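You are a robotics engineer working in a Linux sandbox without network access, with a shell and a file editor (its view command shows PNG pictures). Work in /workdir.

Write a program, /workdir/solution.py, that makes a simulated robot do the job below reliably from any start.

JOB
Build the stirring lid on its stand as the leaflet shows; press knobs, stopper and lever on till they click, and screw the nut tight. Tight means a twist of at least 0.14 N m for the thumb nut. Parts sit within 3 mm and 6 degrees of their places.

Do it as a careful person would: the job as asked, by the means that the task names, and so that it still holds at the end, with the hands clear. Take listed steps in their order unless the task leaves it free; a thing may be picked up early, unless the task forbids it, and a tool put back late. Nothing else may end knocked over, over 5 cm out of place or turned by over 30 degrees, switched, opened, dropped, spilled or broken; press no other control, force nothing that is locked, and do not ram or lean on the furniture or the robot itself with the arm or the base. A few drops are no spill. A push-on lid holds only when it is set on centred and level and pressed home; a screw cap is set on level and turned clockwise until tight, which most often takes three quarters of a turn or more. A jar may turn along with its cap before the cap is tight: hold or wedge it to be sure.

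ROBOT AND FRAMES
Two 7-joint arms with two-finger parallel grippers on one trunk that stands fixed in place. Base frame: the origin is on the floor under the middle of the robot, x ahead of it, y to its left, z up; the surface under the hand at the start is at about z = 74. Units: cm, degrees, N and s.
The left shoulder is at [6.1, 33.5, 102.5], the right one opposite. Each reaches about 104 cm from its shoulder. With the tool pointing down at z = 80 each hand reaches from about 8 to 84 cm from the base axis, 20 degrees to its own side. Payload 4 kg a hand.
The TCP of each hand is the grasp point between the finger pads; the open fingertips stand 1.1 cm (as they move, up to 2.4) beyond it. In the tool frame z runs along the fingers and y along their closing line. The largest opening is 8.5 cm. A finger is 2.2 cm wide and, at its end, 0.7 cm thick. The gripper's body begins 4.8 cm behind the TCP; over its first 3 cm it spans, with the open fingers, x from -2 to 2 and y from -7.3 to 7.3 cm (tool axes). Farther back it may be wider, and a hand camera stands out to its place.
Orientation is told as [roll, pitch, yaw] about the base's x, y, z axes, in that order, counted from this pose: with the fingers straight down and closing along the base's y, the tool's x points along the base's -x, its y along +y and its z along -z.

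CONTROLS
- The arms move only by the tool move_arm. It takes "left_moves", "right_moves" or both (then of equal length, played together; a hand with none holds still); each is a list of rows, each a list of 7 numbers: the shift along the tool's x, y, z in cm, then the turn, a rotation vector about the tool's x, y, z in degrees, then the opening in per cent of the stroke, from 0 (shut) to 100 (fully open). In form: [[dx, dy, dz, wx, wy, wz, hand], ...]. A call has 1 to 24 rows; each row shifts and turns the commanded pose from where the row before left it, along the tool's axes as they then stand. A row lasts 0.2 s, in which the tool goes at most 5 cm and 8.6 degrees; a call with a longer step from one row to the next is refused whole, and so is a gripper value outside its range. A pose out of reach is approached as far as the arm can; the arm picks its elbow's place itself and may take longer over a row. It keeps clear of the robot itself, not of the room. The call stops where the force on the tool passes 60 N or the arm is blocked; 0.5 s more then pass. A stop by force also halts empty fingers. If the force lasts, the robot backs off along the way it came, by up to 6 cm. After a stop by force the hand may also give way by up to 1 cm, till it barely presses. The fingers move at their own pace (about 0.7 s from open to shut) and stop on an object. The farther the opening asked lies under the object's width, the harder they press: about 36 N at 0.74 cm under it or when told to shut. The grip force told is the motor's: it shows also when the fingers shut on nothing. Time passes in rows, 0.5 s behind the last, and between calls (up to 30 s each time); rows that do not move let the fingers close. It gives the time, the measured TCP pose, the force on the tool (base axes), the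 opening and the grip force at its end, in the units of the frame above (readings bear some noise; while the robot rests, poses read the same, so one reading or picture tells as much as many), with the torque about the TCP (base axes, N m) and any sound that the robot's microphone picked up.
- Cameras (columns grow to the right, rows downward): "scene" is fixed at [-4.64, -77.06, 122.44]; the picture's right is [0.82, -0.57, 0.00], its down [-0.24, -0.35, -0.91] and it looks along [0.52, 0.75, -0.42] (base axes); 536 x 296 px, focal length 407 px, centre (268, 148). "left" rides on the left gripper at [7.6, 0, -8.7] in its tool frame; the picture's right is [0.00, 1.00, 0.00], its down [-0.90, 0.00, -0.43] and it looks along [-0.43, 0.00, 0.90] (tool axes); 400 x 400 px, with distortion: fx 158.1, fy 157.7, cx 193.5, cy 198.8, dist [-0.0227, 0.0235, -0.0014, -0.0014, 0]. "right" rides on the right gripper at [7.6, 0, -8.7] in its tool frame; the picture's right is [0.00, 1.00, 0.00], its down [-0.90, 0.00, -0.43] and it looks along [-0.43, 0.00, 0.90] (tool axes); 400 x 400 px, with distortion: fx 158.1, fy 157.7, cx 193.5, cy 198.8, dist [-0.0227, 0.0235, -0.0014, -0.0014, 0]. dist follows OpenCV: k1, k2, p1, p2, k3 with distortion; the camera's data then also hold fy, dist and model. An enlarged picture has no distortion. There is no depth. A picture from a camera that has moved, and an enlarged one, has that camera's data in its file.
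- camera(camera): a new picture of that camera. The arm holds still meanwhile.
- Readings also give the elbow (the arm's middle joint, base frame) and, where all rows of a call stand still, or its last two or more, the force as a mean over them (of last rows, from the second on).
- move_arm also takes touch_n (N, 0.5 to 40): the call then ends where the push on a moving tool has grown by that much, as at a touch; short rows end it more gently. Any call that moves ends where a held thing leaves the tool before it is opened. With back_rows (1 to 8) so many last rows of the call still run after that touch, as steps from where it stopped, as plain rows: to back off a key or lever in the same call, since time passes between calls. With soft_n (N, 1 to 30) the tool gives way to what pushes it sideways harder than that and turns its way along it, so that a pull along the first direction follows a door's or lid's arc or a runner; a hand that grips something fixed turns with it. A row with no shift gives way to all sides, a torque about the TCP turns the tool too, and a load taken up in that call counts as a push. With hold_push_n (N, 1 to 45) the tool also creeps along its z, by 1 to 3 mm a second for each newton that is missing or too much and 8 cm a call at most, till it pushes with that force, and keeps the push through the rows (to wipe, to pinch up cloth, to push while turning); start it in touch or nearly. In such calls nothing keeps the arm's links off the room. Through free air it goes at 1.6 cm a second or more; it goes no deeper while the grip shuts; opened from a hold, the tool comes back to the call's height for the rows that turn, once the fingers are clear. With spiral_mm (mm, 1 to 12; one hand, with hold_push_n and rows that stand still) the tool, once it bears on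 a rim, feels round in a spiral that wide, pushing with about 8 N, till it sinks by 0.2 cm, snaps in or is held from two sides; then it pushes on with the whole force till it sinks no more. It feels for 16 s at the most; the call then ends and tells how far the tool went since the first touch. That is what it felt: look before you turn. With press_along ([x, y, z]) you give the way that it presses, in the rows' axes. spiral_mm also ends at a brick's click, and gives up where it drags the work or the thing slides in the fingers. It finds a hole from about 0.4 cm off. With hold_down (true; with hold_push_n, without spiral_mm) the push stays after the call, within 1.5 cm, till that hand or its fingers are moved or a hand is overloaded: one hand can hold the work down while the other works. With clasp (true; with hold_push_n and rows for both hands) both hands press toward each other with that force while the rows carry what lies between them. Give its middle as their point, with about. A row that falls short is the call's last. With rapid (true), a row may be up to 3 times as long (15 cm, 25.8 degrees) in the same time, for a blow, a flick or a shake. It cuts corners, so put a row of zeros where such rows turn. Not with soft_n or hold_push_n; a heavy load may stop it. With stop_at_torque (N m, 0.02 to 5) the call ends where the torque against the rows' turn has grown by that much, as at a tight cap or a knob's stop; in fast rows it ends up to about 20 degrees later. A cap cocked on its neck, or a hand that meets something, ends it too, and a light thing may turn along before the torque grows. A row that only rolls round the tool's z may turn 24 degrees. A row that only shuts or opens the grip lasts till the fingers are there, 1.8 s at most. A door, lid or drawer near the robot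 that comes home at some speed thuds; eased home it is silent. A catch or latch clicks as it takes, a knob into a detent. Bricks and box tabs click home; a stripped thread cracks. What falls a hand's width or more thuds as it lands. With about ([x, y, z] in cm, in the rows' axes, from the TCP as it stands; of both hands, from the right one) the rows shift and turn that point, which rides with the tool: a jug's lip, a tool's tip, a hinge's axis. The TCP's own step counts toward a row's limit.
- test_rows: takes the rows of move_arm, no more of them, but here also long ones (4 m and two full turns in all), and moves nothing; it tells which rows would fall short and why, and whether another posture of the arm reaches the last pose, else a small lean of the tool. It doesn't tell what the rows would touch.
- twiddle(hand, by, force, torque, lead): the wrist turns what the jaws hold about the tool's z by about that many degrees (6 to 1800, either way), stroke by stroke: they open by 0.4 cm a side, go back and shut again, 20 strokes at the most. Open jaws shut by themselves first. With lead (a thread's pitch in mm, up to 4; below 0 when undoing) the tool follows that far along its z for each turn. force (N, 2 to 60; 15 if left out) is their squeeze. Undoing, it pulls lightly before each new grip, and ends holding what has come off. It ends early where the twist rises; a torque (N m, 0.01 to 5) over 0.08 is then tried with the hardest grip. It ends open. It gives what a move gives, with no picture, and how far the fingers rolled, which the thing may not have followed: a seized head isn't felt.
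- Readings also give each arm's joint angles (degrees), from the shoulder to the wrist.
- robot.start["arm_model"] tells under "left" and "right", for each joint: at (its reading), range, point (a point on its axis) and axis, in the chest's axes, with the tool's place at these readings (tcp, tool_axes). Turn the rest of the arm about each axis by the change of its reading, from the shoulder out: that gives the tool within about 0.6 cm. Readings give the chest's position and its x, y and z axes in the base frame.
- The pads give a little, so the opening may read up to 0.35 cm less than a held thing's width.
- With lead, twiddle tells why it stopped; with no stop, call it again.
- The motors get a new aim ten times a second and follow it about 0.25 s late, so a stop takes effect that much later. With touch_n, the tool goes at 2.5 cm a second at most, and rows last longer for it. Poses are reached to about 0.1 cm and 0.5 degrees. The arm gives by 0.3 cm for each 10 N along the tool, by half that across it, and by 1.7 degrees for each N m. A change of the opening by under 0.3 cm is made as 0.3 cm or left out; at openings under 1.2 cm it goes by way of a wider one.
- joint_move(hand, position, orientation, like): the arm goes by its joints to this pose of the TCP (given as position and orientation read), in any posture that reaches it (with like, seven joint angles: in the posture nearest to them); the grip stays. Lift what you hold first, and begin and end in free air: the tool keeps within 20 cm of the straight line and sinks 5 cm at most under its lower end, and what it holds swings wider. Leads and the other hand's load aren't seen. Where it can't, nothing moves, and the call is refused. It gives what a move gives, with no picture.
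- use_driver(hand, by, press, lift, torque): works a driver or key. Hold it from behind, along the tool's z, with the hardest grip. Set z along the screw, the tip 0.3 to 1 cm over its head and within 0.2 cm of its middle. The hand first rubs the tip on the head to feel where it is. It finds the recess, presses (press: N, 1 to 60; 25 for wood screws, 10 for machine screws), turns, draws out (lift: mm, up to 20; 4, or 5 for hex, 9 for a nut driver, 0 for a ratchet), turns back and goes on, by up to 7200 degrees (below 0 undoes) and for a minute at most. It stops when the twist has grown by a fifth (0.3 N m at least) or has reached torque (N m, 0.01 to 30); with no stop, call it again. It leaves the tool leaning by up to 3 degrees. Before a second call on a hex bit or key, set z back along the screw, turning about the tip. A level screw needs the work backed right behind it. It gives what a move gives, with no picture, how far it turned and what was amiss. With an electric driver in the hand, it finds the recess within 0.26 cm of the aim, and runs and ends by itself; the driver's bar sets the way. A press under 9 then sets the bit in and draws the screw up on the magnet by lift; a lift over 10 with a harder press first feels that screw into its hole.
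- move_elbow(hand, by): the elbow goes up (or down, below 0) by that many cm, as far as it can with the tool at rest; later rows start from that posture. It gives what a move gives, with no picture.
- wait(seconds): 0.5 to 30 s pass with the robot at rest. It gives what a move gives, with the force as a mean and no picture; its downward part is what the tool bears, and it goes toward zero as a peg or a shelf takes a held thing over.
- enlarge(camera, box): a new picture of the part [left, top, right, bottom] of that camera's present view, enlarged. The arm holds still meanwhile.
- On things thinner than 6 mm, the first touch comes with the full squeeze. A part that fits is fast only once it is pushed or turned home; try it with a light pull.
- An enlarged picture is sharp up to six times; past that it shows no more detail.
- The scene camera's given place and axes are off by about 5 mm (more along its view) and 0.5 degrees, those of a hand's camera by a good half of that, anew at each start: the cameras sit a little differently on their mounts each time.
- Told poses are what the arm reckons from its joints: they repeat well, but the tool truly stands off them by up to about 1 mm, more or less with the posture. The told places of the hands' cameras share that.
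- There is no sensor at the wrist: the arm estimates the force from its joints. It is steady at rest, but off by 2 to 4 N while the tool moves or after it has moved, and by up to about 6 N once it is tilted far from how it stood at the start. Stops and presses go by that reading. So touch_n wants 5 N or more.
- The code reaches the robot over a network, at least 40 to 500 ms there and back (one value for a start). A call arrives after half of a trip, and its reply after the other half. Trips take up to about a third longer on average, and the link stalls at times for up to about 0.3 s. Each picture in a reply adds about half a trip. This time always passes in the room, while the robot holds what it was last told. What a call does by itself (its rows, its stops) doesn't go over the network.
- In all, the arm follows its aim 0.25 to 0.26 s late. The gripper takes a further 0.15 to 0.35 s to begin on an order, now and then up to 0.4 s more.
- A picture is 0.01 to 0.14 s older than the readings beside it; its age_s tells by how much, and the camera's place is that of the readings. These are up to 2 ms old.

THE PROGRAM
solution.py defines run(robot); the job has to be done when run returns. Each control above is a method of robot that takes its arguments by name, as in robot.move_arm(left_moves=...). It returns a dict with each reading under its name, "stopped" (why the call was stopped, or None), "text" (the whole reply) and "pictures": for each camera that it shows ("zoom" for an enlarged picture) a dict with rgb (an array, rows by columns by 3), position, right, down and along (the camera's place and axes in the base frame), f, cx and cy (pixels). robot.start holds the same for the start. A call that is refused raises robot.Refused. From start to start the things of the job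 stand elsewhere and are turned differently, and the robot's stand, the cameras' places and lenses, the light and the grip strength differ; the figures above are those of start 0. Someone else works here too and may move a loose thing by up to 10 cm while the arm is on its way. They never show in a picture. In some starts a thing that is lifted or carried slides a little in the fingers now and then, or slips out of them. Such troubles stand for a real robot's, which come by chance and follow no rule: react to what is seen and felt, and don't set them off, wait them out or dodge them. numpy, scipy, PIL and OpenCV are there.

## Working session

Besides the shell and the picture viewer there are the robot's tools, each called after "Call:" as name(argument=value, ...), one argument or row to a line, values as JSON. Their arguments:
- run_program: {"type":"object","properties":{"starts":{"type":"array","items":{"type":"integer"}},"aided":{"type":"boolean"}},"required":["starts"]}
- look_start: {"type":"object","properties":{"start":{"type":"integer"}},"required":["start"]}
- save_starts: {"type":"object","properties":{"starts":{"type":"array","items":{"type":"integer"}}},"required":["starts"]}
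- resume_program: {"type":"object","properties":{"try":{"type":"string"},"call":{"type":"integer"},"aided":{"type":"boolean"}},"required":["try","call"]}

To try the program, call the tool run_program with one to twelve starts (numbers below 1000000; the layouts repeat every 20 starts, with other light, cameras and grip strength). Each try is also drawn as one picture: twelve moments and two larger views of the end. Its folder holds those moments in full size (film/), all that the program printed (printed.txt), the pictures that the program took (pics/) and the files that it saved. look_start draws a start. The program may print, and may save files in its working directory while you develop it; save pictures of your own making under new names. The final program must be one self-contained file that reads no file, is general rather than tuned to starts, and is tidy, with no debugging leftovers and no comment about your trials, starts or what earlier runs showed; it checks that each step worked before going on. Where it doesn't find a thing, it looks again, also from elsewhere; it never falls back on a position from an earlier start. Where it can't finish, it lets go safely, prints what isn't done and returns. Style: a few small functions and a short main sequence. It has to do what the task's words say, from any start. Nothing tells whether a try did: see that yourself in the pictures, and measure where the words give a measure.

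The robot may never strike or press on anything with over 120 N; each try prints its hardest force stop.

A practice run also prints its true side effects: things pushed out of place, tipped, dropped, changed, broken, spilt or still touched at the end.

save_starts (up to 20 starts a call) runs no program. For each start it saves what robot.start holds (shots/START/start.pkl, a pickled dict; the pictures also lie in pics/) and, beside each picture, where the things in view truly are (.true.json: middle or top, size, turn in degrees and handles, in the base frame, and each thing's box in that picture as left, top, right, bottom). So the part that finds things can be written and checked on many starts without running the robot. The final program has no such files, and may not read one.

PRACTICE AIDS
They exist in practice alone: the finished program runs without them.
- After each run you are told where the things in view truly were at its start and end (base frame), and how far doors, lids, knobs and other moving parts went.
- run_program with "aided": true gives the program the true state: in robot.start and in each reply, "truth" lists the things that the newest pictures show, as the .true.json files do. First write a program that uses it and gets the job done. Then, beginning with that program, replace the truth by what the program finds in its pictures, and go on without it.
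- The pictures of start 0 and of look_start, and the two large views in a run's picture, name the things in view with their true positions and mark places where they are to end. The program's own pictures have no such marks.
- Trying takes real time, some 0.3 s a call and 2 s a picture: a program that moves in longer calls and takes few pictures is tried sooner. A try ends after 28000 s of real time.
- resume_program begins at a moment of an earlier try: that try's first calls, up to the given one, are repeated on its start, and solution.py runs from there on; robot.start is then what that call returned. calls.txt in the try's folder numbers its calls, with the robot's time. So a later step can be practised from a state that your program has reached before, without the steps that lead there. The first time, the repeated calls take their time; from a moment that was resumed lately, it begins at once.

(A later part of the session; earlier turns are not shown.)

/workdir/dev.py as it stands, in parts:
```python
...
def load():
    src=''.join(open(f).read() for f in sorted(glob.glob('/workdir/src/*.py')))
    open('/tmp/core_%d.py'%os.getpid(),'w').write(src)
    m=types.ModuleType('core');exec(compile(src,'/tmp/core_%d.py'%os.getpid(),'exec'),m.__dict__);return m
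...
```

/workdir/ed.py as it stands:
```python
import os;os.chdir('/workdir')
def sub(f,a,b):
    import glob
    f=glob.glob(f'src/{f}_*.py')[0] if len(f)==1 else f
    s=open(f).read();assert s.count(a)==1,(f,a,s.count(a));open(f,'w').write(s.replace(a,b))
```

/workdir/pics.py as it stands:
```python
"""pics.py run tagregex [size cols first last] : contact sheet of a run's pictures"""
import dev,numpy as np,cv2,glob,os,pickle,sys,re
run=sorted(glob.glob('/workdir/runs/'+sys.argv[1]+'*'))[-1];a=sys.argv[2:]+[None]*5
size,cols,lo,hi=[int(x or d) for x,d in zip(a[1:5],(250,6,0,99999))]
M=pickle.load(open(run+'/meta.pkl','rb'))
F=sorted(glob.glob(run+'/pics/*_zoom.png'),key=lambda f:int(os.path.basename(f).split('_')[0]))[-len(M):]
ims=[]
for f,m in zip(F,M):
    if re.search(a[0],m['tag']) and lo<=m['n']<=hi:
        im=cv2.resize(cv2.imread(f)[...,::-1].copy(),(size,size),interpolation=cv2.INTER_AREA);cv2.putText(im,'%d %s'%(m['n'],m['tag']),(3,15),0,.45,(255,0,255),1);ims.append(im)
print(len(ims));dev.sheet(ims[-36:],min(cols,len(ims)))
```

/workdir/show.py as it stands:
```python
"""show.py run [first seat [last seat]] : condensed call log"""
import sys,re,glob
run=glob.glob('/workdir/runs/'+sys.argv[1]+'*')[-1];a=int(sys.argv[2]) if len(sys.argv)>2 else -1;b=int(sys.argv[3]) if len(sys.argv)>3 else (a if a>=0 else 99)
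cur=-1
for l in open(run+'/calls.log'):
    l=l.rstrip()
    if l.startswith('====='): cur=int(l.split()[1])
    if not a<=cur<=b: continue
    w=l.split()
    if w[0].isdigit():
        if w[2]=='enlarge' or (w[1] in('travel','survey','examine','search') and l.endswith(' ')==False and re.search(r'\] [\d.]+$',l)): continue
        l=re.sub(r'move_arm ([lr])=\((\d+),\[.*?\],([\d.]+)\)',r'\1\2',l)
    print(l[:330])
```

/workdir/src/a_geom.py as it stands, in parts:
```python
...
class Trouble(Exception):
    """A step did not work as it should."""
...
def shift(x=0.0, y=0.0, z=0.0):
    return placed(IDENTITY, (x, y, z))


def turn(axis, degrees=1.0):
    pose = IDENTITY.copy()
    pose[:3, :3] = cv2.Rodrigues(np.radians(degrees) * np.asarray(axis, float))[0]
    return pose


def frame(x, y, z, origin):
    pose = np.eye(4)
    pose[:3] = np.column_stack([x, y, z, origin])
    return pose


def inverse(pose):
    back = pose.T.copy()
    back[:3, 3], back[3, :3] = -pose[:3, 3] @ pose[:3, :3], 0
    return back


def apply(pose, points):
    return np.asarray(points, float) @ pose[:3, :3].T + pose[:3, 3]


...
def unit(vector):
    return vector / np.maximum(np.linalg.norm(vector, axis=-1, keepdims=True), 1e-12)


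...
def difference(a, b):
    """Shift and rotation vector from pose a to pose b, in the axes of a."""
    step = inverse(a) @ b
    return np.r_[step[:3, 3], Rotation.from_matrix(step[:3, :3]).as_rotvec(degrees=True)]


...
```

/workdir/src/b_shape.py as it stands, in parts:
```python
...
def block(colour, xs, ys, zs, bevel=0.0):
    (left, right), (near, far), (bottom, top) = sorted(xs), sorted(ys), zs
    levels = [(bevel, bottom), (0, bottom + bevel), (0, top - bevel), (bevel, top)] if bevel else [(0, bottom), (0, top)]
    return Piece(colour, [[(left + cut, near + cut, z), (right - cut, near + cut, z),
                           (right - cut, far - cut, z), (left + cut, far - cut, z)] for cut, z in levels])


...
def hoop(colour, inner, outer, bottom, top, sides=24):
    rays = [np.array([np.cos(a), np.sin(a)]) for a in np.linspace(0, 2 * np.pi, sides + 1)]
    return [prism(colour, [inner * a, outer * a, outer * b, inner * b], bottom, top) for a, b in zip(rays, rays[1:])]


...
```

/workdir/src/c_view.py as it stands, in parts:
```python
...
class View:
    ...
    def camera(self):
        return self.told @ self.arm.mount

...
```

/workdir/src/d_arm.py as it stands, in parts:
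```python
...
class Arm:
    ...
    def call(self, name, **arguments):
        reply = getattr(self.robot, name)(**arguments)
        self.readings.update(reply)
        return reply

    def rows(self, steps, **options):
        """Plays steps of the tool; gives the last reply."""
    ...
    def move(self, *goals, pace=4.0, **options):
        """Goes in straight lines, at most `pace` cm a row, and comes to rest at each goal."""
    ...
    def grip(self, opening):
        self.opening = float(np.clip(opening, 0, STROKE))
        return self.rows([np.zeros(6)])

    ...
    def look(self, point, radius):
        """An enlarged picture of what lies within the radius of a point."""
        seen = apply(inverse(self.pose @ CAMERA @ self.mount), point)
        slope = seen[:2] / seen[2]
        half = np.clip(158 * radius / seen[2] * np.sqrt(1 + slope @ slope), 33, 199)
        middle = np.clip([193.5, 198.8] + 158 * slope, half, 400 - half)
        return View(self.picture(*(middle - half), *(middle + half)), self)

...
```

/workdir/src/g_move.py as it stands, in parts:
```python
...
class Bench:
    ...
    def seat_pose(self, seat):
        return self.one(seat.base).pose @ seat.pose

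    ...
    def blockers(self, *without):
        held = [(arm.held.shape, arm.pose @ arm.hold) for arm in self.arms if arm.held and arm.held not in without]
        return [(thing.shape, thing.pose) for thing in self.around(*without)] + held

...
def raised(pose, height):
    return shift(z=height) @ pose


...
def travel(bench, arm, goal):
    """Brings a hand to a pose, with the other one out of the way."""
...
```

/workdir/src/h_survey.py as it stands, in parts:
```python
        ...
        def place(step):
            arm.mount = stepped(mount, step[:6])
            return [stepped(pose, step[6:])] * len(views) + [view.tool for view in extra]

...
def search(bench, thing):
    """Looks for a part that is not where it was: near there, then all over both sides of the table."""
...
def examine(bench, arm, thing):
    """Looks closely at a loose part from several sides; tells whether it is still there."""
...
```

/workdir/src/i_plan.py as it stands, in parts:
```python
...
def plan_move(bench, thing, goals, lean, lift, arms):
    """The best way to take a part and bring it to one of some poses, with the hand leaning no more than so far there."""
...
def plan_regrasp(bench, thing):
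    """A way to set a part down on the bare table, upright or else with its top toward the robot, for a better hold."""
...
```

View /workdir/v/a.png

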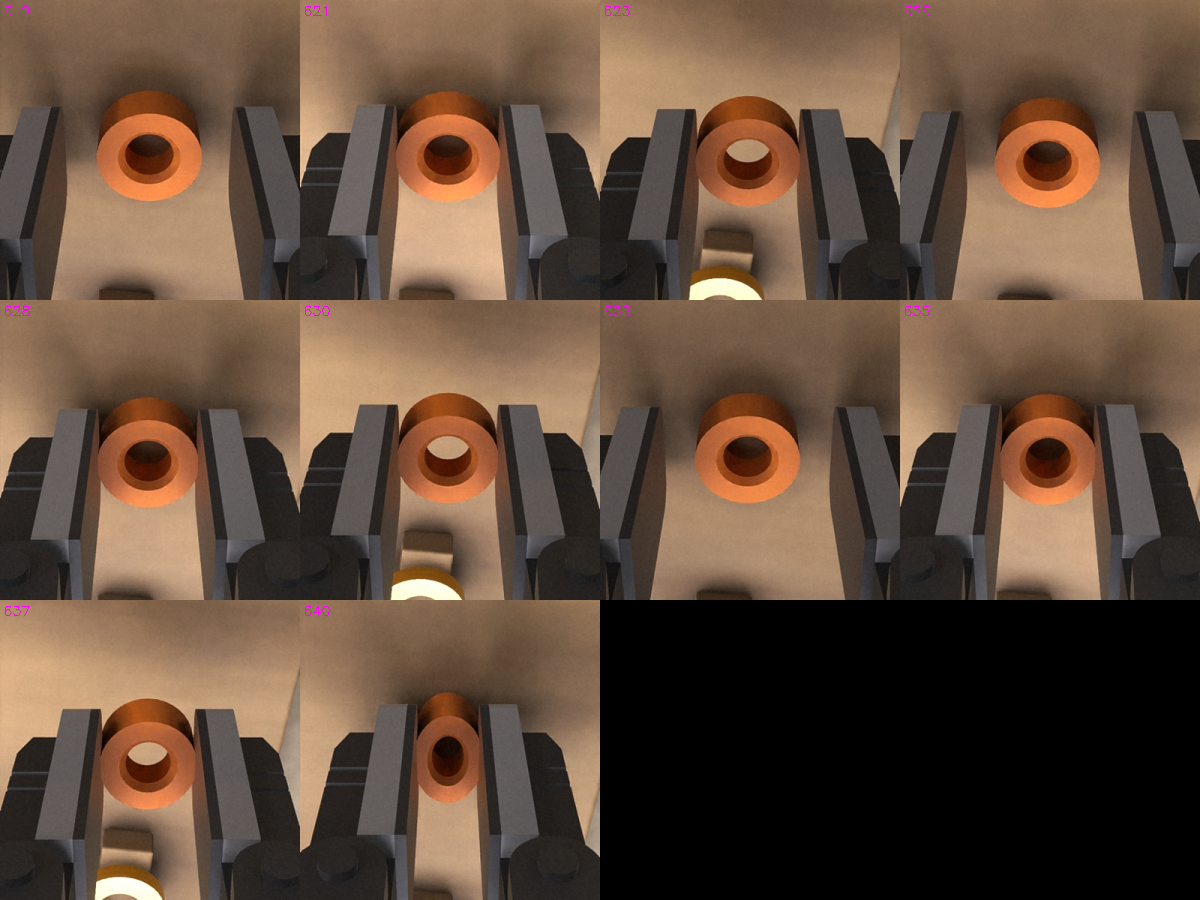

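```bash
cd /workdir && python3 - <<'E'
from ed import sub
sub('e','''    block("slate", (-7.25, 9.75), (-7, 7), (0, 0.8), 0.06), *hoop("white", 5.02, 5.75, 7.98, 8.0),
    *[block("yellow", (6.4, 7.3), (1.3 * side, 1.8 * side), (8.1, 8.9)) for side in PAIR],
    block("", (6.4, 7.3), (-2, 2), (0.8, 8.1)), rod("", 1.0, 0.8, 2.7, sides=12),
    *[block("", (2.3 * side, 3.3 * side), (-0.8, 0.8), (0.8, 4.0)) for side in PAIR],
    *[rod("", 0.3, 0.8, 7.4, (3.8 * x, 3.8 * y), 8) for x in PAIR for y in PAIR]], 0.4, creases=False))''',
'''    block("slate", (-7.25, 9.75), (-7, 7), (0, 1.0), 0.06), *hoop("white", 5.02, 5.75, 8.18, 8.2),
    *[block("yellow", (6.4, 7.3), (1.3 * side, 1.8 * side), (8.3, 9.1)) for side in PAIR],
    block("", (6.4, 7.3), (-2, 2), (1.0, 8.3)), rod("", 1.0, 1.0, 2.9, sides=12),
    *[block("", (2.3 * side, 3.3 * side), (-0.8, 0.8), (1.0, 4.2)) for side in PAIR],
    *[rod("", 0.3, 1.0, 7.6, (3.8 * x, 3.8 * y), 8) for x in PAIR for y in PAIR]], 0.4, creases=False))''')
sub('e','Seat(PADDLE, STAND, shift(z=0.8), 1.9)','Seat(PADDLE, STAND, shift(z=1.0), 1.9)')
sub('e','Seat(LID, STAND, shift(z=7.3), 7.0)','Seat(LID, STAND, shift(z=7.5), 7.0)')
sub('h','[[(x, y, 0.8) for x','[[(x, y, 1.0) for x')
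sub('e','''[np.eye(4), self.flip][:1 + flips]])
''','''[np.eye(4), self.flip][:1 + flips]])

    def nearest(self, pose, other):
        """Of all poses that look like one pose, that which is turned least from another."""
        alike = pose @ self.symmetries
        pose = alike[(alike[:, :3, :3] * other[:3, :3]).sum(axis=(1, 2)).argmax()]
        return pose @ turn(Z, difference(pose, other)[5] * self.round)
''')
sub('i','def plan_move(bench, thing, goals, lean, lift, arms):','def plan_move(bench, thing, goals, lean, lift, arms, centred=False):')
sub('i','''    pose = thing.pose
    if kind.round''','''    if centred:
        costs = np.where(np.linalg.norm(tools[:, :2, 3], axis=1) < 0.01, costs, np.inf)
    pose = thing.pose
    if kind.round''')
E
cat > src/j_work.py <<'E'


# --------------------------------------------------------------------------------------- handling

def lower(arm, goal, touch=6.0, pace=0.25):
    """Goes down to a pose unless something is touched first; gives how far above it the hand is."""
    arm.move(goal, pace=pace, touch_n=touch)
    return arm.pose[2, 3] - goal[2, 3]


def press(arm, force, **options):
    """Bears straight down with a force; gives what the robot tells of it."""
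    down = -Z @ arm.pose[:3, :3]
    return arm.rows(np.zeros((3, 6)), hold_push_n=force, press_along=down.tolist(), **options)["text"]


def locate(bench, thing):
    """Makes sure of where and how a loose part lies, and looks for it if it is gone."""
    for _ in range(3):
        if thing.pose is not None:
            side = 1 if thing.middle[1] > 0 else -1
            if any(examine(bench, arm, thing) for arm in bench.arms[::side]):
                return
        search(bench, thing)
    raise Trouble(f"the {thing.kind.name} cannot be made out")


def glance(bench, arm, thing, pose):
    """Where a part that should be at a pose is seen from where the hand is, and how well."""
    view = arm.look(apply(pose, thing.shape.middle), thing.shape.radius + 1.0)
    seen, share = fit(thing.shape, pose, [view], SLIDING, blockers=bench.blockers(thing))
    return thing.kind.nearest(seen, pose), share


def take(bench, thing, plan):
    """Picks a part up, after a last look at it from just above."""
    arm, shape = plan.arm, thing.shape
    arm.grip(plan.start.opening)
    travel(bench, arm, raised(plan.start.part @ plan.grasp, 4.0))
    seen, share = glance(bench, arm, thing, plan.start.part)
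    if share < 0.3 or np.linalg.norm(apply(seen, shape.middle) - thing.middle) > 0.5:
        raise Trouble(f"the {thing.kind.name} is not where it was")
    tool = seen @ plan.grasp
    arm.move(raised(tool, 2.5))
    if lower(arm, tool) > 0.2:
        arm.move(raised(tool, 4.0))
        raise Trouble(f"the fingers met something beside the {thing.kind.name}")
    arm.grip(plan.width - 0.3 if thing.kind is SEAL else 0)
    ahead, _, deeper = difference(arm.pose, tool)[:3]
    arm.held, arm.hold, arm.gripped = thing, shift(ahead, 0, deeper) @ inverse(plan.grasp), arm.width
    thing.pose = None
    if not -0.35 < arm.width - plan.width < 0.25:
        let_go(arm, plan.start.opening)
        raise Trouble(f"the {thing.kind.name} was not gripped as planned")
    arm.move(raised(arm.pose, 3.5), pace=1.0)
    check_hold(bench, arm)


def check_hold(bench, arm):
    """Looks at the part in the fingers and corrects where it is taken to be."""
    thing, pose = arm.held, arm.pose @ arm.hold
    if arm.width < arm.gripped - 0.4:
        thing.pose, arm.held = raised(pose, bench.table - pose[2, 3]), None
        raise Trouble(f"the {thing.kind.name} slipped out of the fingers")
    middle = apply(pose, thing.shape.middle)
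    view = arm.look(middle, thing.shape.radius + 0.5)
    ray, across = unit(middle - view.camera[:3, 3]), arm.pose[:3, 1]
    axes = frame(unit(np.cross(across, ray)), across, np.cross(unit(np.cross(across, ray)), across), middle)
    seen, share = fit(thing.shape, pose, [view], (0.5, 0.05, 0.005, 0.05, 0.2, 0.05), axes, reach=0.3)
    if share > 0.5:
        arm.hold = inverse(arm.pose) @ seen
    return share


def let_go(arm, opening):
    """Opens the fingers and lifts them clear."""
    arm.held.pose, arm.held = arm.pose @ arm.hold, None
    arm.grip(opening)
    arm.move(raised(arm.pose, 4.0), pace=1.0)


def set_down(bench, plan):
    arm = plan.arm
    travel(bench, arm, raised(plan.end.part @ inverse(arm.hold), 3.0))
    check_hold(bench, arm)
    tool = plan.end.part @ inverse(arm.hold)
    arm.move(raised(tool, 0.7))
    lower(arm, raised(tool, -0.15), pace=0.12)
    let_go(arm, plan.end.opening)


def fetch(bench, thing, seat):
    """Takes a part so that it can go straight down on its seat, standing it up on the table first if need be."""
    for _ in range(6):
        locate(bench, thing)
        screwed = thing.kind is NUT
        plan = plan_move(bench, thing, [bench.seat_pose(seat)], 5 if screwed else 22, seat.lead + 2.5, bench.arms, screwed)
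        if plan:
            take(bench, thing, plan)
            return plan
        plan = plan_regrasp(bench, thing)
        take(bench, thing, plan)
        set_down(bench, plan)
    raise Trouble(f"the {thing.kind.name} does not stay upright")


def sight_base(bench, arm, seat):
    """Looks at what a part goes on, and corrects its place."""
    base = bench.one(seat.base)
    view = arm.look(apply(base.pose, base.shape.middle), base.shape.radius)
    pose, share = fit(base.shape, base.pose, [view], SLIDING, reach=0.3, blockers=bench.blockers(base))
    if share > 0.3:
        base.pose = pose


def insert(bench, seat, plan):
    """Brings the part in hand over its seat and down on it."""
    arm = plan.arm
    spin = inverse(bench.seat_pose(seat)) @ plan.end.part

    def tool_at(height):
        return raised(bench.seat_pose(seat) @ spin @ inverse(arm.hold), height)

    travel(bench, arm, tool_at(seat.lead + 2.5))
    for height in (seat.lead + 0.6, seat.lead + 0.3):
        sight_base(bench, arm, seat)
        check_hold(bench, arm)
        arm.move(tool_at(height))
    short = lower(arm, tool_at(0.0), pace=0.15)
    if short > max(seat.lead - 0.3, 0.28) and seat.kind is not NUT:
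        press(arm, 8.0, spiral_mm=4.0)
        short = lower(arm, raised(arm.pose, tool_at(0.0)[2, 3] - arm.pose[2, 3]), pace=0.15)
    if seat.click and not any("snap" in press(arm, force) for force in (22.0, 32.0, 42.0)):
        raise Trouble(f"the {seat.kind.name} does not click")
    if seat.kind is NUT:
        for _ in range(4):
            text = arm.call("twiddle", hand=arm.side, by=720, force=15, torque=0.2, lead=1.25)["text"]
            arm.look(arm.pose[:3, 3], 4)
    let_go(arm, plan.end.opening)


def install(bench, seat):
    thing = min((thing for thing in bench.all(seat.kind) if not thing.fitted),
                key=lambda thing: np.inf if thing.pose is None else -thing.pose[2, 2])
    plan = fetch(bench, thing, seat)
    insert(bench, seat, plan)
    sight_base(bench, plan.arm, seat)
    glance(bench, plan.arm, thing, bench.seat_pose(seat))
    thing.fitted, thing.pose = True, bench.seat_pose(seat)
E
cat > cfg.py <<'E'
RESUME=('014_start0',10)
UNTIL=16
TAGS='survey find_fixture find_leaflet search examine take check_hold let_go set_down insert sight_base travel glance'.split()
E
```

```text
(no output)
```

Call:
resume_program(
  try="014_start0",
  call=605,
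  aided=true,
)

```text
start 0: the program ran to its end; ended at 1397 s after 205 calls; force stops 0; side effects: none; picture: runs/016_start0/film.png
truly, at the start (base frame, cm): stirring paddle middle [52.0, 27.0, 81.9], turned -90.0 degrees; pouring lid middle [37.8, 28.7, 76.6], turned -100.0 degrees; spout shutter middle [47.4, -17.9, 76.4], turned -90.0 degrees; short spring middle [39.4, -18.8, 75.8], turned -166.0 degrees; link frame middle [52.0, 37.8, 76.3], turned -90.0 degrees; shaft seal middle [41.9, -12.7, 75.6], turned -90.0 degrees; long spring middle [45.9, -24.2, 76.1], turned -135.0 degrees; thrust washer middle [47.4, -12.7, 76.1], turned -90.0 degrees; drive bar middle [53.4, -13.2, 75.7], turned -123.0 degrees; clamp knob middle [34.9, -7.1, 75.0], turned 96.0 degrees; clamp knob middle [42.4, -16.4, 75.9], turned 35.0 degrees; clamp knob middle [36.4, -23.1, 76.2], turned -90.0 degrees; clamp knob middle [31.2, -29.6, 74.7], turned 162.0 degrees; vent stopper middle [52.4, -36.7, 74.7], turned -90.0 degrees; thumb lever middle [52.4, -26.0, 76.7], turned -90.0 degrees; thumb nut middle [34.9, -17.4, 76.0], turned -65.0 degrees
truly, at the end (base frame, cm): stirring paddle middle [47.9, 4.1, 81.8], turned -89.0 degrees; pouring lid middle [47.9, 1.5, 82.9], turned -90.0 degrees; spout shutter middle [47.9, 8.2, 84.5], turned -90.0 degrees; link frame middle [47.9, 3.8, 85.4], turned -90.0 degrees; shaft seal middle [47.9, 4.1, 84.0], turned -141.0 degrees; long spring middle [47.9, 4.1, 85.3], turned -81.0 degrees; thrust washer middle [47.9, 4.1, 86.4], turned -38.0 degrees; drive bar middle [47.9, 4.1, 87.1], turned -86.0 degrees; clamp knob middle [51.7, 1.1, 83.8], turned 159.0 degrees; clamp knob middle [44.1, 1.1,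 83.8], turned -101.0 degrees; clamp knob middle [51.7, 7.1, 83.8], turned -18.0 degrees; clamp knob middle [44.1, 7.1, 83.8], turned -142.0 degrees; vent stopper middle [51.5, 4.1, 83.9], turned 168.0 degrees; thumb lever middle [47.8, -3.0, 84.3], turned -91.0 degrees; thumb nut middle [47.9, 4.1, 88.5], turned -37.0 degrees; lid stand middle [47.9, 2.8, 78.4], turned -90.0 degrees
```

```bash
cd /workdir && python3 show.py 016 10 15 | grep -v "^[0-9]* take\|^[0-9]* let_go" | cut -c1-420
```

```text
===== 10 seal
   recognise seal 0.63 [ 41.88 -12.7   75.74] t0.0 y7.0 ERR [-0.02  0.    0.14] true t0 y-90
   plan_move r 0.9 w1.9 pick(0.0 tilt 0 yaw 7 o3.1) place(0.2 tilt 0 yaw -45 o3.1) end tilt 180
   fit seal 0.68 [ 41.86 -12.68  75.74] t180.0 y15.0 moved [-0.02  0.01 -0.  ] ERR [-0.04  0.02  0.14] true t0 y-90
   lower 0.02
   fit seal 0.61 [ 41.82 -12.79  79.26] t179.7 y6.9 moved [ 0.02 -0.11  0.  ] ERR [-0.08 -0.09  0.06] true t2 y-92
   fit lid 0.84 [48.    1.37 82.84] t0.0 y-90.2 moved [ 0.11 -0.13  0.  ] ERR [ 0.   -0.03 -0.06] true t0 y-90
   fit seal 0.61 [47.86  4.16 91.32] t179.9 y-44.9 moved [-0.03  0.04 -0.03] ERR [-0.14 -0.04  0.02] true t3 y-143
627 insert r2 -> [48.1,4.05,91.75] [0.4,-0.1,-45.4] [0.0,-0.7,-0.1] 1.71
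   fit lid 0.81 [48.04  1.4  82.84] t0.0 y-90.2 moved [0.04 0.03 0.  ] ERR [ 0.04 -0.   -0.06] true t0 y-90
   fit seal 0.59 [48.07  4.07 89.49] t179.6 y-45.4 moved [0.09 0.03 0.02] ERR [-0.03 -0.03  0.09] true t3 y-144
630 insert r2 -> [48.1,4.11,91.43] [-0.1,-0.2,-45.4] [0.7,0.1,1.6] 1.71
631 insert r24 touch_n=6.0 -> [48.03,4.08,87.76] [-0.1,-0.2,-44.9] [-0.7,-0.9,1.4] 1.88
632 insert r12 touch_n=6.0 -> [48.11,4.11,86.34] [-0.1,-0.2,-44.9] [0.9,-2.0,3.6] 1.88
   lower 0.13
   fit lid 0.68 [48.    1.35 82.84] t0.0 y-90.1 moved [-0.04 -0.04  0.  ] ERR [ 0.   -0.05 -0.06] true t0 y-90
   fit seal 0.93 [48.05  4.03 83.94] t0.0 y-89.8 moved [0.04 0.03 0.  ] ERR [ 0.05 -0.07 -0.06] true t0 y-144
STATE 11 call 636 cpu 4
===== 11 long spring
   recognise long spring 0.86 [ 45.9  -24.15  76.16] t0.0 y-35.8 ERR [-0.    0.05  0.06] true t0 y-135
   plan_move r 0.3 w1.4 pick(0.0 tilt 0 yaw -36 o2.6) place(0.2 tilt 0 yaw 15 o2.6) end tilt 180
   fit long spring 0.84 [ 45.9  -24.18  76.16] t180.0 y167.3 moved [ 0.   -0.02  0.  ] ERR [0.   0.02 0.06] true t0 y-135
   lower -0.02
   fit long spring 0.44 [ 45.94 -24.15  79.6 ] t179.6 y144.0 moved [-0.02  0.02 -0.02] ERR [-0.06  0.05  0.1 ] true t0 y-135
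   fit lid 0.82 [48.03  1.38 82.84] t0.0 y-90.2 moved [0.03 0.03 0.  ] ERR [ 0.03 -0.02 -0.06] true t0 y-90
   fit long spring 0.33 [48.4   4.04 92.21] t179.8 y-165.1 moved [0.38 0.12 0.29] ERR [0.4  0.14 0.31] true t0 y-84
656 insert r2 -> [48.13,4.04,91.73] [0.2,-0.1,14.9] [0.1,-0.7,0.9] 1.4
   fit lid 0.83 [48.04  1.38 82.84] t0.0 y-90.2 moved [0. 0. 0.] ERR [ 0.04 -0.02 -0.06] true t0 y-90
   fit long spring 0.32 [48.47  4.13 90.28] t179.8 y-165.1 moved [0.39 0.1  0.29] ERR [0.37 0.13 0.38] true t0 y-84
659 insert r2 -> [48.11,4.08,91.32] [-0.2,0.3,14.9] [-0.7,-0.8,0.0] 1.4
660 insert r24 touch_n=6.0 -> [48.07,4.06,87.68] [0.1,-0.1,14.9] [-0.2,-0.7,0.3] 1.4
661 insert r6 touch_n=6.0 -> [48.08,4.09,87.09] [0.2,-0.1,14.9] [0.8,-1.5,4.3] 1.4
   lower 0.11
   fit lid 0.74 [48.05  1.37 82.84] t0.0 y-90.1 moved [ 0.01 -0.01  0.  ] ERR [ 0.05 -0.03 -0.06] true t0 y-90
   fit long spring 0.47 [48.12  4.09 85.24] t0.0 y-80.6 moved [ 0.06  0.07 -0.  ] ERR [ 0.02 -0.01 -0.06] true t0 y-84
STATE 12 call 665 cpu 5
===== 12 link frame
   recognise link frame 0.81 [51.98 37.73 76.45] t0.0 y90.3 ERR [-0.02 -0.07  0.15] true t0 y-90
   plan_move l 0.6 w4.2 pick(0.1 tilt 0 yaw -90 o5.4) place(0.0 tilt 0 yaw -90 o5.4) end tilt 180
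   fit link frame 0.60 [51.97 37.76 76.45] t180.0 y-89.6 moved [-0.01  0.03 -0.  ] ERR [-0.03 -0.04  0.15] true t0 y-90
   lower 0.00
   fit link frame 0.84 [51.98 37.82 79.87] t179.7 y-89.5 moved [ 0.01  0.03 -0.03] ERR [-0.02  0.02  0.07] true t0 y-90
   fit lid 0.81 [48.05  1.39 82.84] t0.0 y-90.2 moved [-0.    0.02  0.  ] ERR [ 0.05 -0.01 -0.06] true t0 y-90
   fit link frame 0.76 [48.05  3.78 88.7 ] t179.6 y-90.4 moved [ 0.01 -0.01  0.01] ERR [ 0.05 -0.02  0.1 ] true t0 y-91
689 insert l2 -> [48.03,3.66,88.61] [0.1,-0.8,-90.4] [0.2,0.5,0.3] 4.2
   fit lid 0.78 [48.05  1.39 82.84] t0.0 y-90.2 moved [ 0.01 -0.    0.  ] ERR [ 0.05 -0.01 -0.06] true t0 y-90
   fit link frame 0.84 [48.06  3.8  86.72] t179.7 y-90.4 moved [ 0.01 -0.   -0.  ] ERR [0.06 0.   0.02] true t1 y-91
692 insert l2 -> [48.07,3.65,88.38] [-0.2,-0.6,-90.0] [0.9,-0.3,-0.3] 4.2
693 insert l9 touch_n=6.0 -> [48.09,3.61,87.3] [0.2,-0.1,-90.0] [-0.8,-1.1,4.4] 4.2
   lower 0.12
   fit lid 0.79 [48.05  1.42 82.84] t0.0 y-90.2 moved [-0.    0.03  0.  ] ERR [ 0.05  0.02 -0.06] true t0 y-90
   fit link frame 0.79 [48.12  3.75 85.29] t0.0 y-90.0 moved [ 0.06 -0.07 -0.  ] ERR [ 0.02 -0.05 -0.11] true t0 y-90
STATE 13 call 697 cpu 7
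===== 13 washer
   recognise washer 0.71 [ 47.35 -12.7   76.24] t0.0 y13.6 ERR [-0.05  0.    0.14] true t0 y-90
   plan_move l 2.6 w2.1 pick(0.4 tilt 15 yaw -151 o3.3) place(1.5 tilt 15 yaw -105 o3.3) end tilt 180
   fit washer 1.00 [ 47.5  -12.62  76.24] t180.0 y39.8 moved [ 0.16  0.08 -0.  ] ERR [0.1  0.08 0.14] true t0 y-90
   lower 0.01
   fit washer 0.97 [ 47.5  -12.57  79.74] t179.0 y28.6 moved [-0.04 -0.02  0.01] ERR [0.1  0.03 0.14] true t1 y-88
   fit lid 0.64 [48.04  1.42 82.84] t0.0 y-91.1 moved [-0.01  0.01  0.  ] ERR [ 0.04  0.02 -0.06] true t0 y-90
   fit washer 0.79 [48.09  4.04 91.11] t179.8 y74.5 moved [ 0.03 -0.06  0.02] ERR [0.09 0.04 0.21] true t2 y-42
724 insert l2 -> [48.12,4.33,91.44] [0.1,14.1,-106.0] [0.5,-0.7,-0.2] 1.96
   fit lid 0.62 [48.02  1.43 82.84] t0.0 y-91.2 moved [-0.02  0.    0.  ] ERR [ 0.02  0.03 -0.06] true t0 y-90
   fit washer 0.72 [48.09  4.05 89.18] t179.6 y74.0 moved [-0.    0.02 -0.01] ERR [0.09 0.05 0.18] true t2 y-42
727 insert l2 -> [48.14,4.5,91.25] [0.0,13.6,-106.0] [0.5,-0.2,0.2] 1.96
728 insert l19 touch_n=6.0 -> [48.13,4.35,88.81] [0.0,13.7,-106.0] [-0.4,1.3,3.9] 1.96
   lower 0.21
   fit lid 0.69 [48.06  1.41 82.84] t0.0 y-90.2 moved [ 0.03 -0.02  0.  ] ERR [ 0.06  0.01 -0.06] true t0 y-90
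   fit washer 0.93 [48.03  3.97 86.34] t0.0 y-98.8 moved [-0.03 -0.09 -0.  ] ERR [ 0.03 -0.03 -0.06] true t0 y-42
STATE 14 call 732 cpu 10
===== 14 drive bar
   recognise drive bar 0.77 [ 53.37 -13.21  75.84] t0.0 y57.6 ERR [-0.03 -0.01  0.14] true t0 y-123
   plan_move l 1.6 w6.0 pick(0.2 tilt 0 yaw 148 o7.2) place(0.1 tilt 0 yaw 180 o7.2) end tilt 180
   fit drive bar 0.74 [ 53.52 -13.22  75.84] t180.0 y57.8 moved [ 0.14 -0.01 -0.  ] ERR [ 0.12 -0.02  0.14] true t0 y-123
   lower -0.03
   fit drive bar 0.64 [ 53.44 -13.07  79.3 ] t179.7 y57.8 moved [-0.01  0.09  0.04] ERR [0.14 0.03 0.2 ] true t0 y-122
   fit lid 0.80 [48.04  1.4  82.84] t0.0 y-90.2 moved [-0.01 -0.01 -0.  ] ERR [ 0.04  0.   -0.06] true t0 y-90
   fit drive bar 0.55 [48.07  4.01 91.42] t179.8 y90.1 moved [-0.01 -0.07  0.  ] ERR [0.07 0.01 0.12] true t0 y-90
757 insert l2 -> [48.15,4.03,91.12] [0.0,0.2,179.8] [0.2,-1.2,-0.1] 5.99
   fit lid 0.79 [48.03  1.42 82.84] t0.0 y-90.3 moved [-0.02  0.01  0.  ] ERR [ 0.03  0.02 -0.06] true t0 y-90
   fit drive bar 0.54 [48.1   4.04 89.54] t179.6 y89.7 moved [-0.    0.01  0.  ] ERR [0.1  0.04 0.14] true t0 y-90
760 insert l2 -> [48.05,4.08,90.83] [-0.3,-0.3,179.8] [-0.1,-1.5,0.0] 5.99
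761 insert l16 touch_n=6.0 -> [48.08,4.05,88.84] [0.4,-0.1,179.8] [-0.4,0.5,2.7] 5.99
   lower 0.22
   fit lid 0.85 [48.    1.41 82.84] t0.0 y-90.2 moved [-0.02 -0.01  0.  ] ERR [ 0.    0.01 -0.06] true t0 y-90
   fit drive bar 0.95 [47.97  4.03 87.04] t0.0 y-90.4 moved [-0.05 -0.03 -0.  ] ERR [-0.03  0.03 -0.06] true t0 y-90
STATE 15 call 765 cpu 12
===== 15 thumb nut
   recognise thumb nut 0.89 [ 34.87 -17.41  76.18] t180.0 y-176.6 ERR [-0.03 -0.01  0.18] true t0 y-65
   hole_shows -0.43
   plan_move l 0.2 w2.4 pick(0.1 tilt 0 yaw 153 o3.6) place(0.0 tilt 0 yaw 180 o3.6) end tilt 0
   fit thumb nut 0.88 [ 35.01 -17.41  76.18] t0.0 y-16.5 moved [ 0.14  0.01 -0.  ] ERR [ 0.11 -0.01  0.18] true t0 y-65
   lower -0.05
   fit thumb nut 0.61 [ 35.02 -17.41  79.61] t0.3 y-26.3 moved [-0.02  0.03  0.02] ERR [ 0.12 -0.01  0.11] true t0 y-65
   fit lid 0.77 [48.03  1.4  82.84] t0.0 y-90.2 moved [ 0.03 -0.    0.  ] ERR [ 0.03  0.   -0.06] true t0 y-90
   fit thumb nut 0.33 [48.05  4.07 91.71] t0.4 y-0.2 moved [-0.01 -0.07  0.01] ERR [ 0.05 -0.03  0.11] true t0 y-39
794 insert l2 -> [48.0,3.96,91.71] [-0.2,-0.1,179.8] [0.6,-0.4,-0.2] 2.35
   fit lid 0.77 [48.01  1.4  82.84] t0.0 y-90.2 moved [-0.03 -0.    0.  ] ERR [ 0.01  0.   -0.06] true t0 y-90
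   fit thumb nut 0.32 [48.1   3.86 89.82] t0.2 y-0.2 moved [ 0.09 -0.13 -0.06] ERR [ 0.2  -0.04  0.02] true t0 y-39
797 insert l2 -> [48.04,4.08,91.4] [-0.2,-0.1,179.8] [0.8,0.0,0.0] 2.35
798 insert l9 touch_n=6.0 -> [48.11,4.03,91.24] [-0.1,0.1,179.8] [-0.6,-0.4,-0.4] 2.35 stopped in row 5 (left hand): the force on the tool changed by as much as was asked; the commanded pose now lies on the row's line, as far along as the tool got
   lower 1.02
799 insert twiddle hand=left by=720 force=15 torque=0.2 lead=1.25 -> [48.0,4.14,91.02] [-0.1,-0.5,-0.7] [0.3,-0.7,0.7] 3.53  fingers rolled: 720.0 strokes: 5
801 insert twiddle hand=left by=720 force=15 torque=0.2 lead=1.25 -> [47.8,4.17,90.78] [-0.4,-0.4,-0.6] [0.5,0.4,0.2] 3.53  fingers rolled: 720.0 strokes: 5
803 insert twiddle hand=left by=720 force=15 torque=0.2 lead=1.25 -> [47.85,4.14,90.54] [-0.2,-0.1,58.2] [0.4,-0.8,-0.7] 3.56 the twist at the wrist rose to the torque asked for fingers rolled: 684.0 strokes: 6
805 insert twiddle hand=left by=720 force=15 torque=0.2 lead=1.25 -> [47.84,4.11,90.52] [-0.3,-0.1,48.9] [0.6,-0.5,-0.5] 3.56 the twist at the wrist rose to the torque asked for fingers rolled: 2.0 strokes: 2
   fit lid 0.73 [47.92  1.5  82.84] t0.0 y-89.7 moved [-0.09  0.1   0.  ] ERR [ 0.02 -0.   -0.06] true t0 y-90
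   fit thumb nut 0.77 [47.93  4.15 88.38] t0.0 y-84.2 moved [ 0.03  0.   -0.  ] ERR [ 0.03  0.05 -0.12] true t0 y-37
STATE 16 call 810 cpu 14
```

View /workdir/runs/016_start0/film.png

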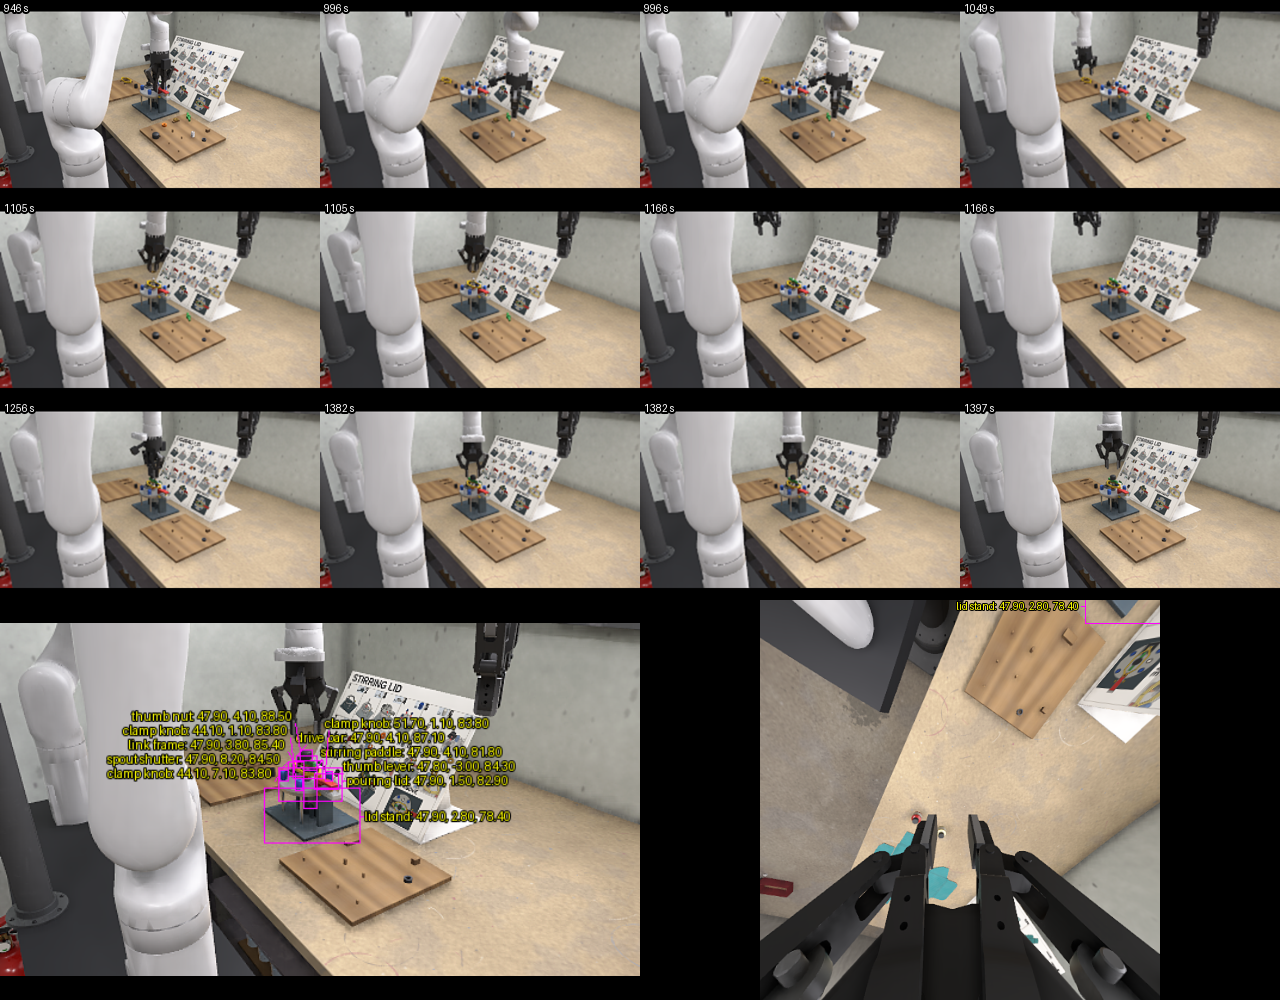

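```bash
cd /workdir && tail -12 runs/016_start0/more.log | cut -c1-120; python3 - <<'E'
import pickle
for m in pickle.load(open('/workdir/runs/016_start0/meta.pkl','rb'))[-9:]:
    print(m['n'],[(t['name'][-4:],t['centre'],t['yaw'],t['tilt']) for t in m['truth'] if t['name'][-3:] in('nut','bar','dle')])
print(m['truth'][-1])
E
python3 pics.py 016 'glance|check|insert' 250 6 620
```

```text
788 1198.2 0.3s [0.39, 0.25, -0.04] 36.1 [57.0, 52.7, -5.9, 75.0, 6.1, 52.8, -37.9]
789 1199.8 0.6s [0.46, 0.09, 0.05] 35.2 [56.9, 50.0, -6.1, 73.6, 5.8, 57.0, -37.7]
791 1202.4 1.0s [0.34, -0.12, 0.04] 36.1 [33.8, 32.4, -0.5, 83.0, -0.2, 64.4, -33.9]
794 1203.7 0.4s [0.21, 0.04, 0.07] 36.0 [34.4, 33.8, -0.3, 84.2, 0.3, 62.2, -34.6]
797 1205.0 0.6s [0.11, 0.05, 0.12] 35.7 [34.3, 34.0, -0.3, 84.6, 0.3, 61.6, -34.5]
798 1206.6 1.4s [0.14, -0.13, 0.17] 35.9 [34.3, 34.1, -0.3, 84.8, 0.3, 61.1, -34.5]
799 1256.4 37.2s [0.27, 0.07, -0.01] 0.0 [9.1, 41.7, -45.1, 84.7, 31.3, 66.2, 121.2]
801 1315.2 37.9s [0.08, 0.18, 0.08] 0.1 [8.8, 41.6, -45.0, 85.4, 31.0, 65.3, 121.3]
803 1382.3 45.5s [0.18, 0.07, 0.01] 0.1 [16.9, 37.7, -29.6, 85.4, 20.2, 62.0, 70.9]
805 1394.2 6.4s [0.12, 0.17, -0.05] 0.1 [15.6, 38.2, -32.0, 85.4, 21.9, 62.4, 78.8]
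807 1395.1 0.2s [0.1, 0.18, -0.06] 0.1 [15.6, 38.3, -32.0, 85.4, 21.9, 62.4, 78.8]
808 1396.6 0.3s [0.17, 0.1, -0.04] 0.0 [15.2, 35.7, -33.1, 81.7, 20.3, 68.2, 80.3]
793 [('ddle', [47.9, 4.0, 81.7], -90.0, 0), (' bar', [48.0, 4.0, 87.1], -90.0, 0), (' nut', [48.0, 4.1, 91.6], -39.0, 0)]
795 [('ddle', [47.9, 4.0, 81.7], -90.0, 0), (' bar', [48.0, 4.0, 87.1], -90.0, 0), (' nut', [47.9, 3.9, 89.8], -39.0, 0)]
796 [('ddle', [47.9, 4.0, 81.7], -90.0, 0), (' bar', [48.0, 4.0, 87.1], -90.0, 0), (' nut', [47.9, 3.9, 89.8], -39.0, 0)]
800 [('ddle', [47.9, 4.1, 81.7], -91.0, 0), (' bar', [47.9, 4.1, 87.1], -91.0, 0), (' nut', [47.9, 4.1, 89.0], -38.0, 0)]
802 [('ddle', [47.9, 4.0, 81.8], -91.0, 0), (' bar', [47.8, 4.1, 87.1], -86.0, 0), (' nut', [47.8, 4.0, 88.8], -36.0, 0)]
804 [('ddle', [47.9, 4.1, 81.8], -89.0, 0), (' bar', [47.9, 4.2, 87.1], -85.0, 0), (' nut', [47.9, 4.1, 88.5], -38.0, 0)]
806 [('ddle', [47.9, 4.1, 81.8], -89.0, 0), (' bar', [47.9, 4.1, 87.1], -86.0, 0), (' nut', [47.9, 4.1, 88.5], -37.0, 0)]
809 [('ddle', [47.9, 4.1, 81.8], -89.0, 0), (' bar', [47.9, 4.1, 87.1], -86.0, 0), (' nut', [47.9, 4.1, 88.5], -37.0, 0)]
810 [('ddle', [47.9, 4.1, 81.8], -89.0, 0), (' bar', [47.9, 4.1, 87.1], -86.0, 0), (' nut', [47.9, 4.1, 88.5], -37.0, 0)]
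{'name': 'lid stand', 'centre': [47.9, 2.8, 78.4], 'size': [17.0, 14.0, 8.9], 'yaw': -90.0, 'tilt': 0, 'foot_top_z': [74.0, 82.9]}
33
```

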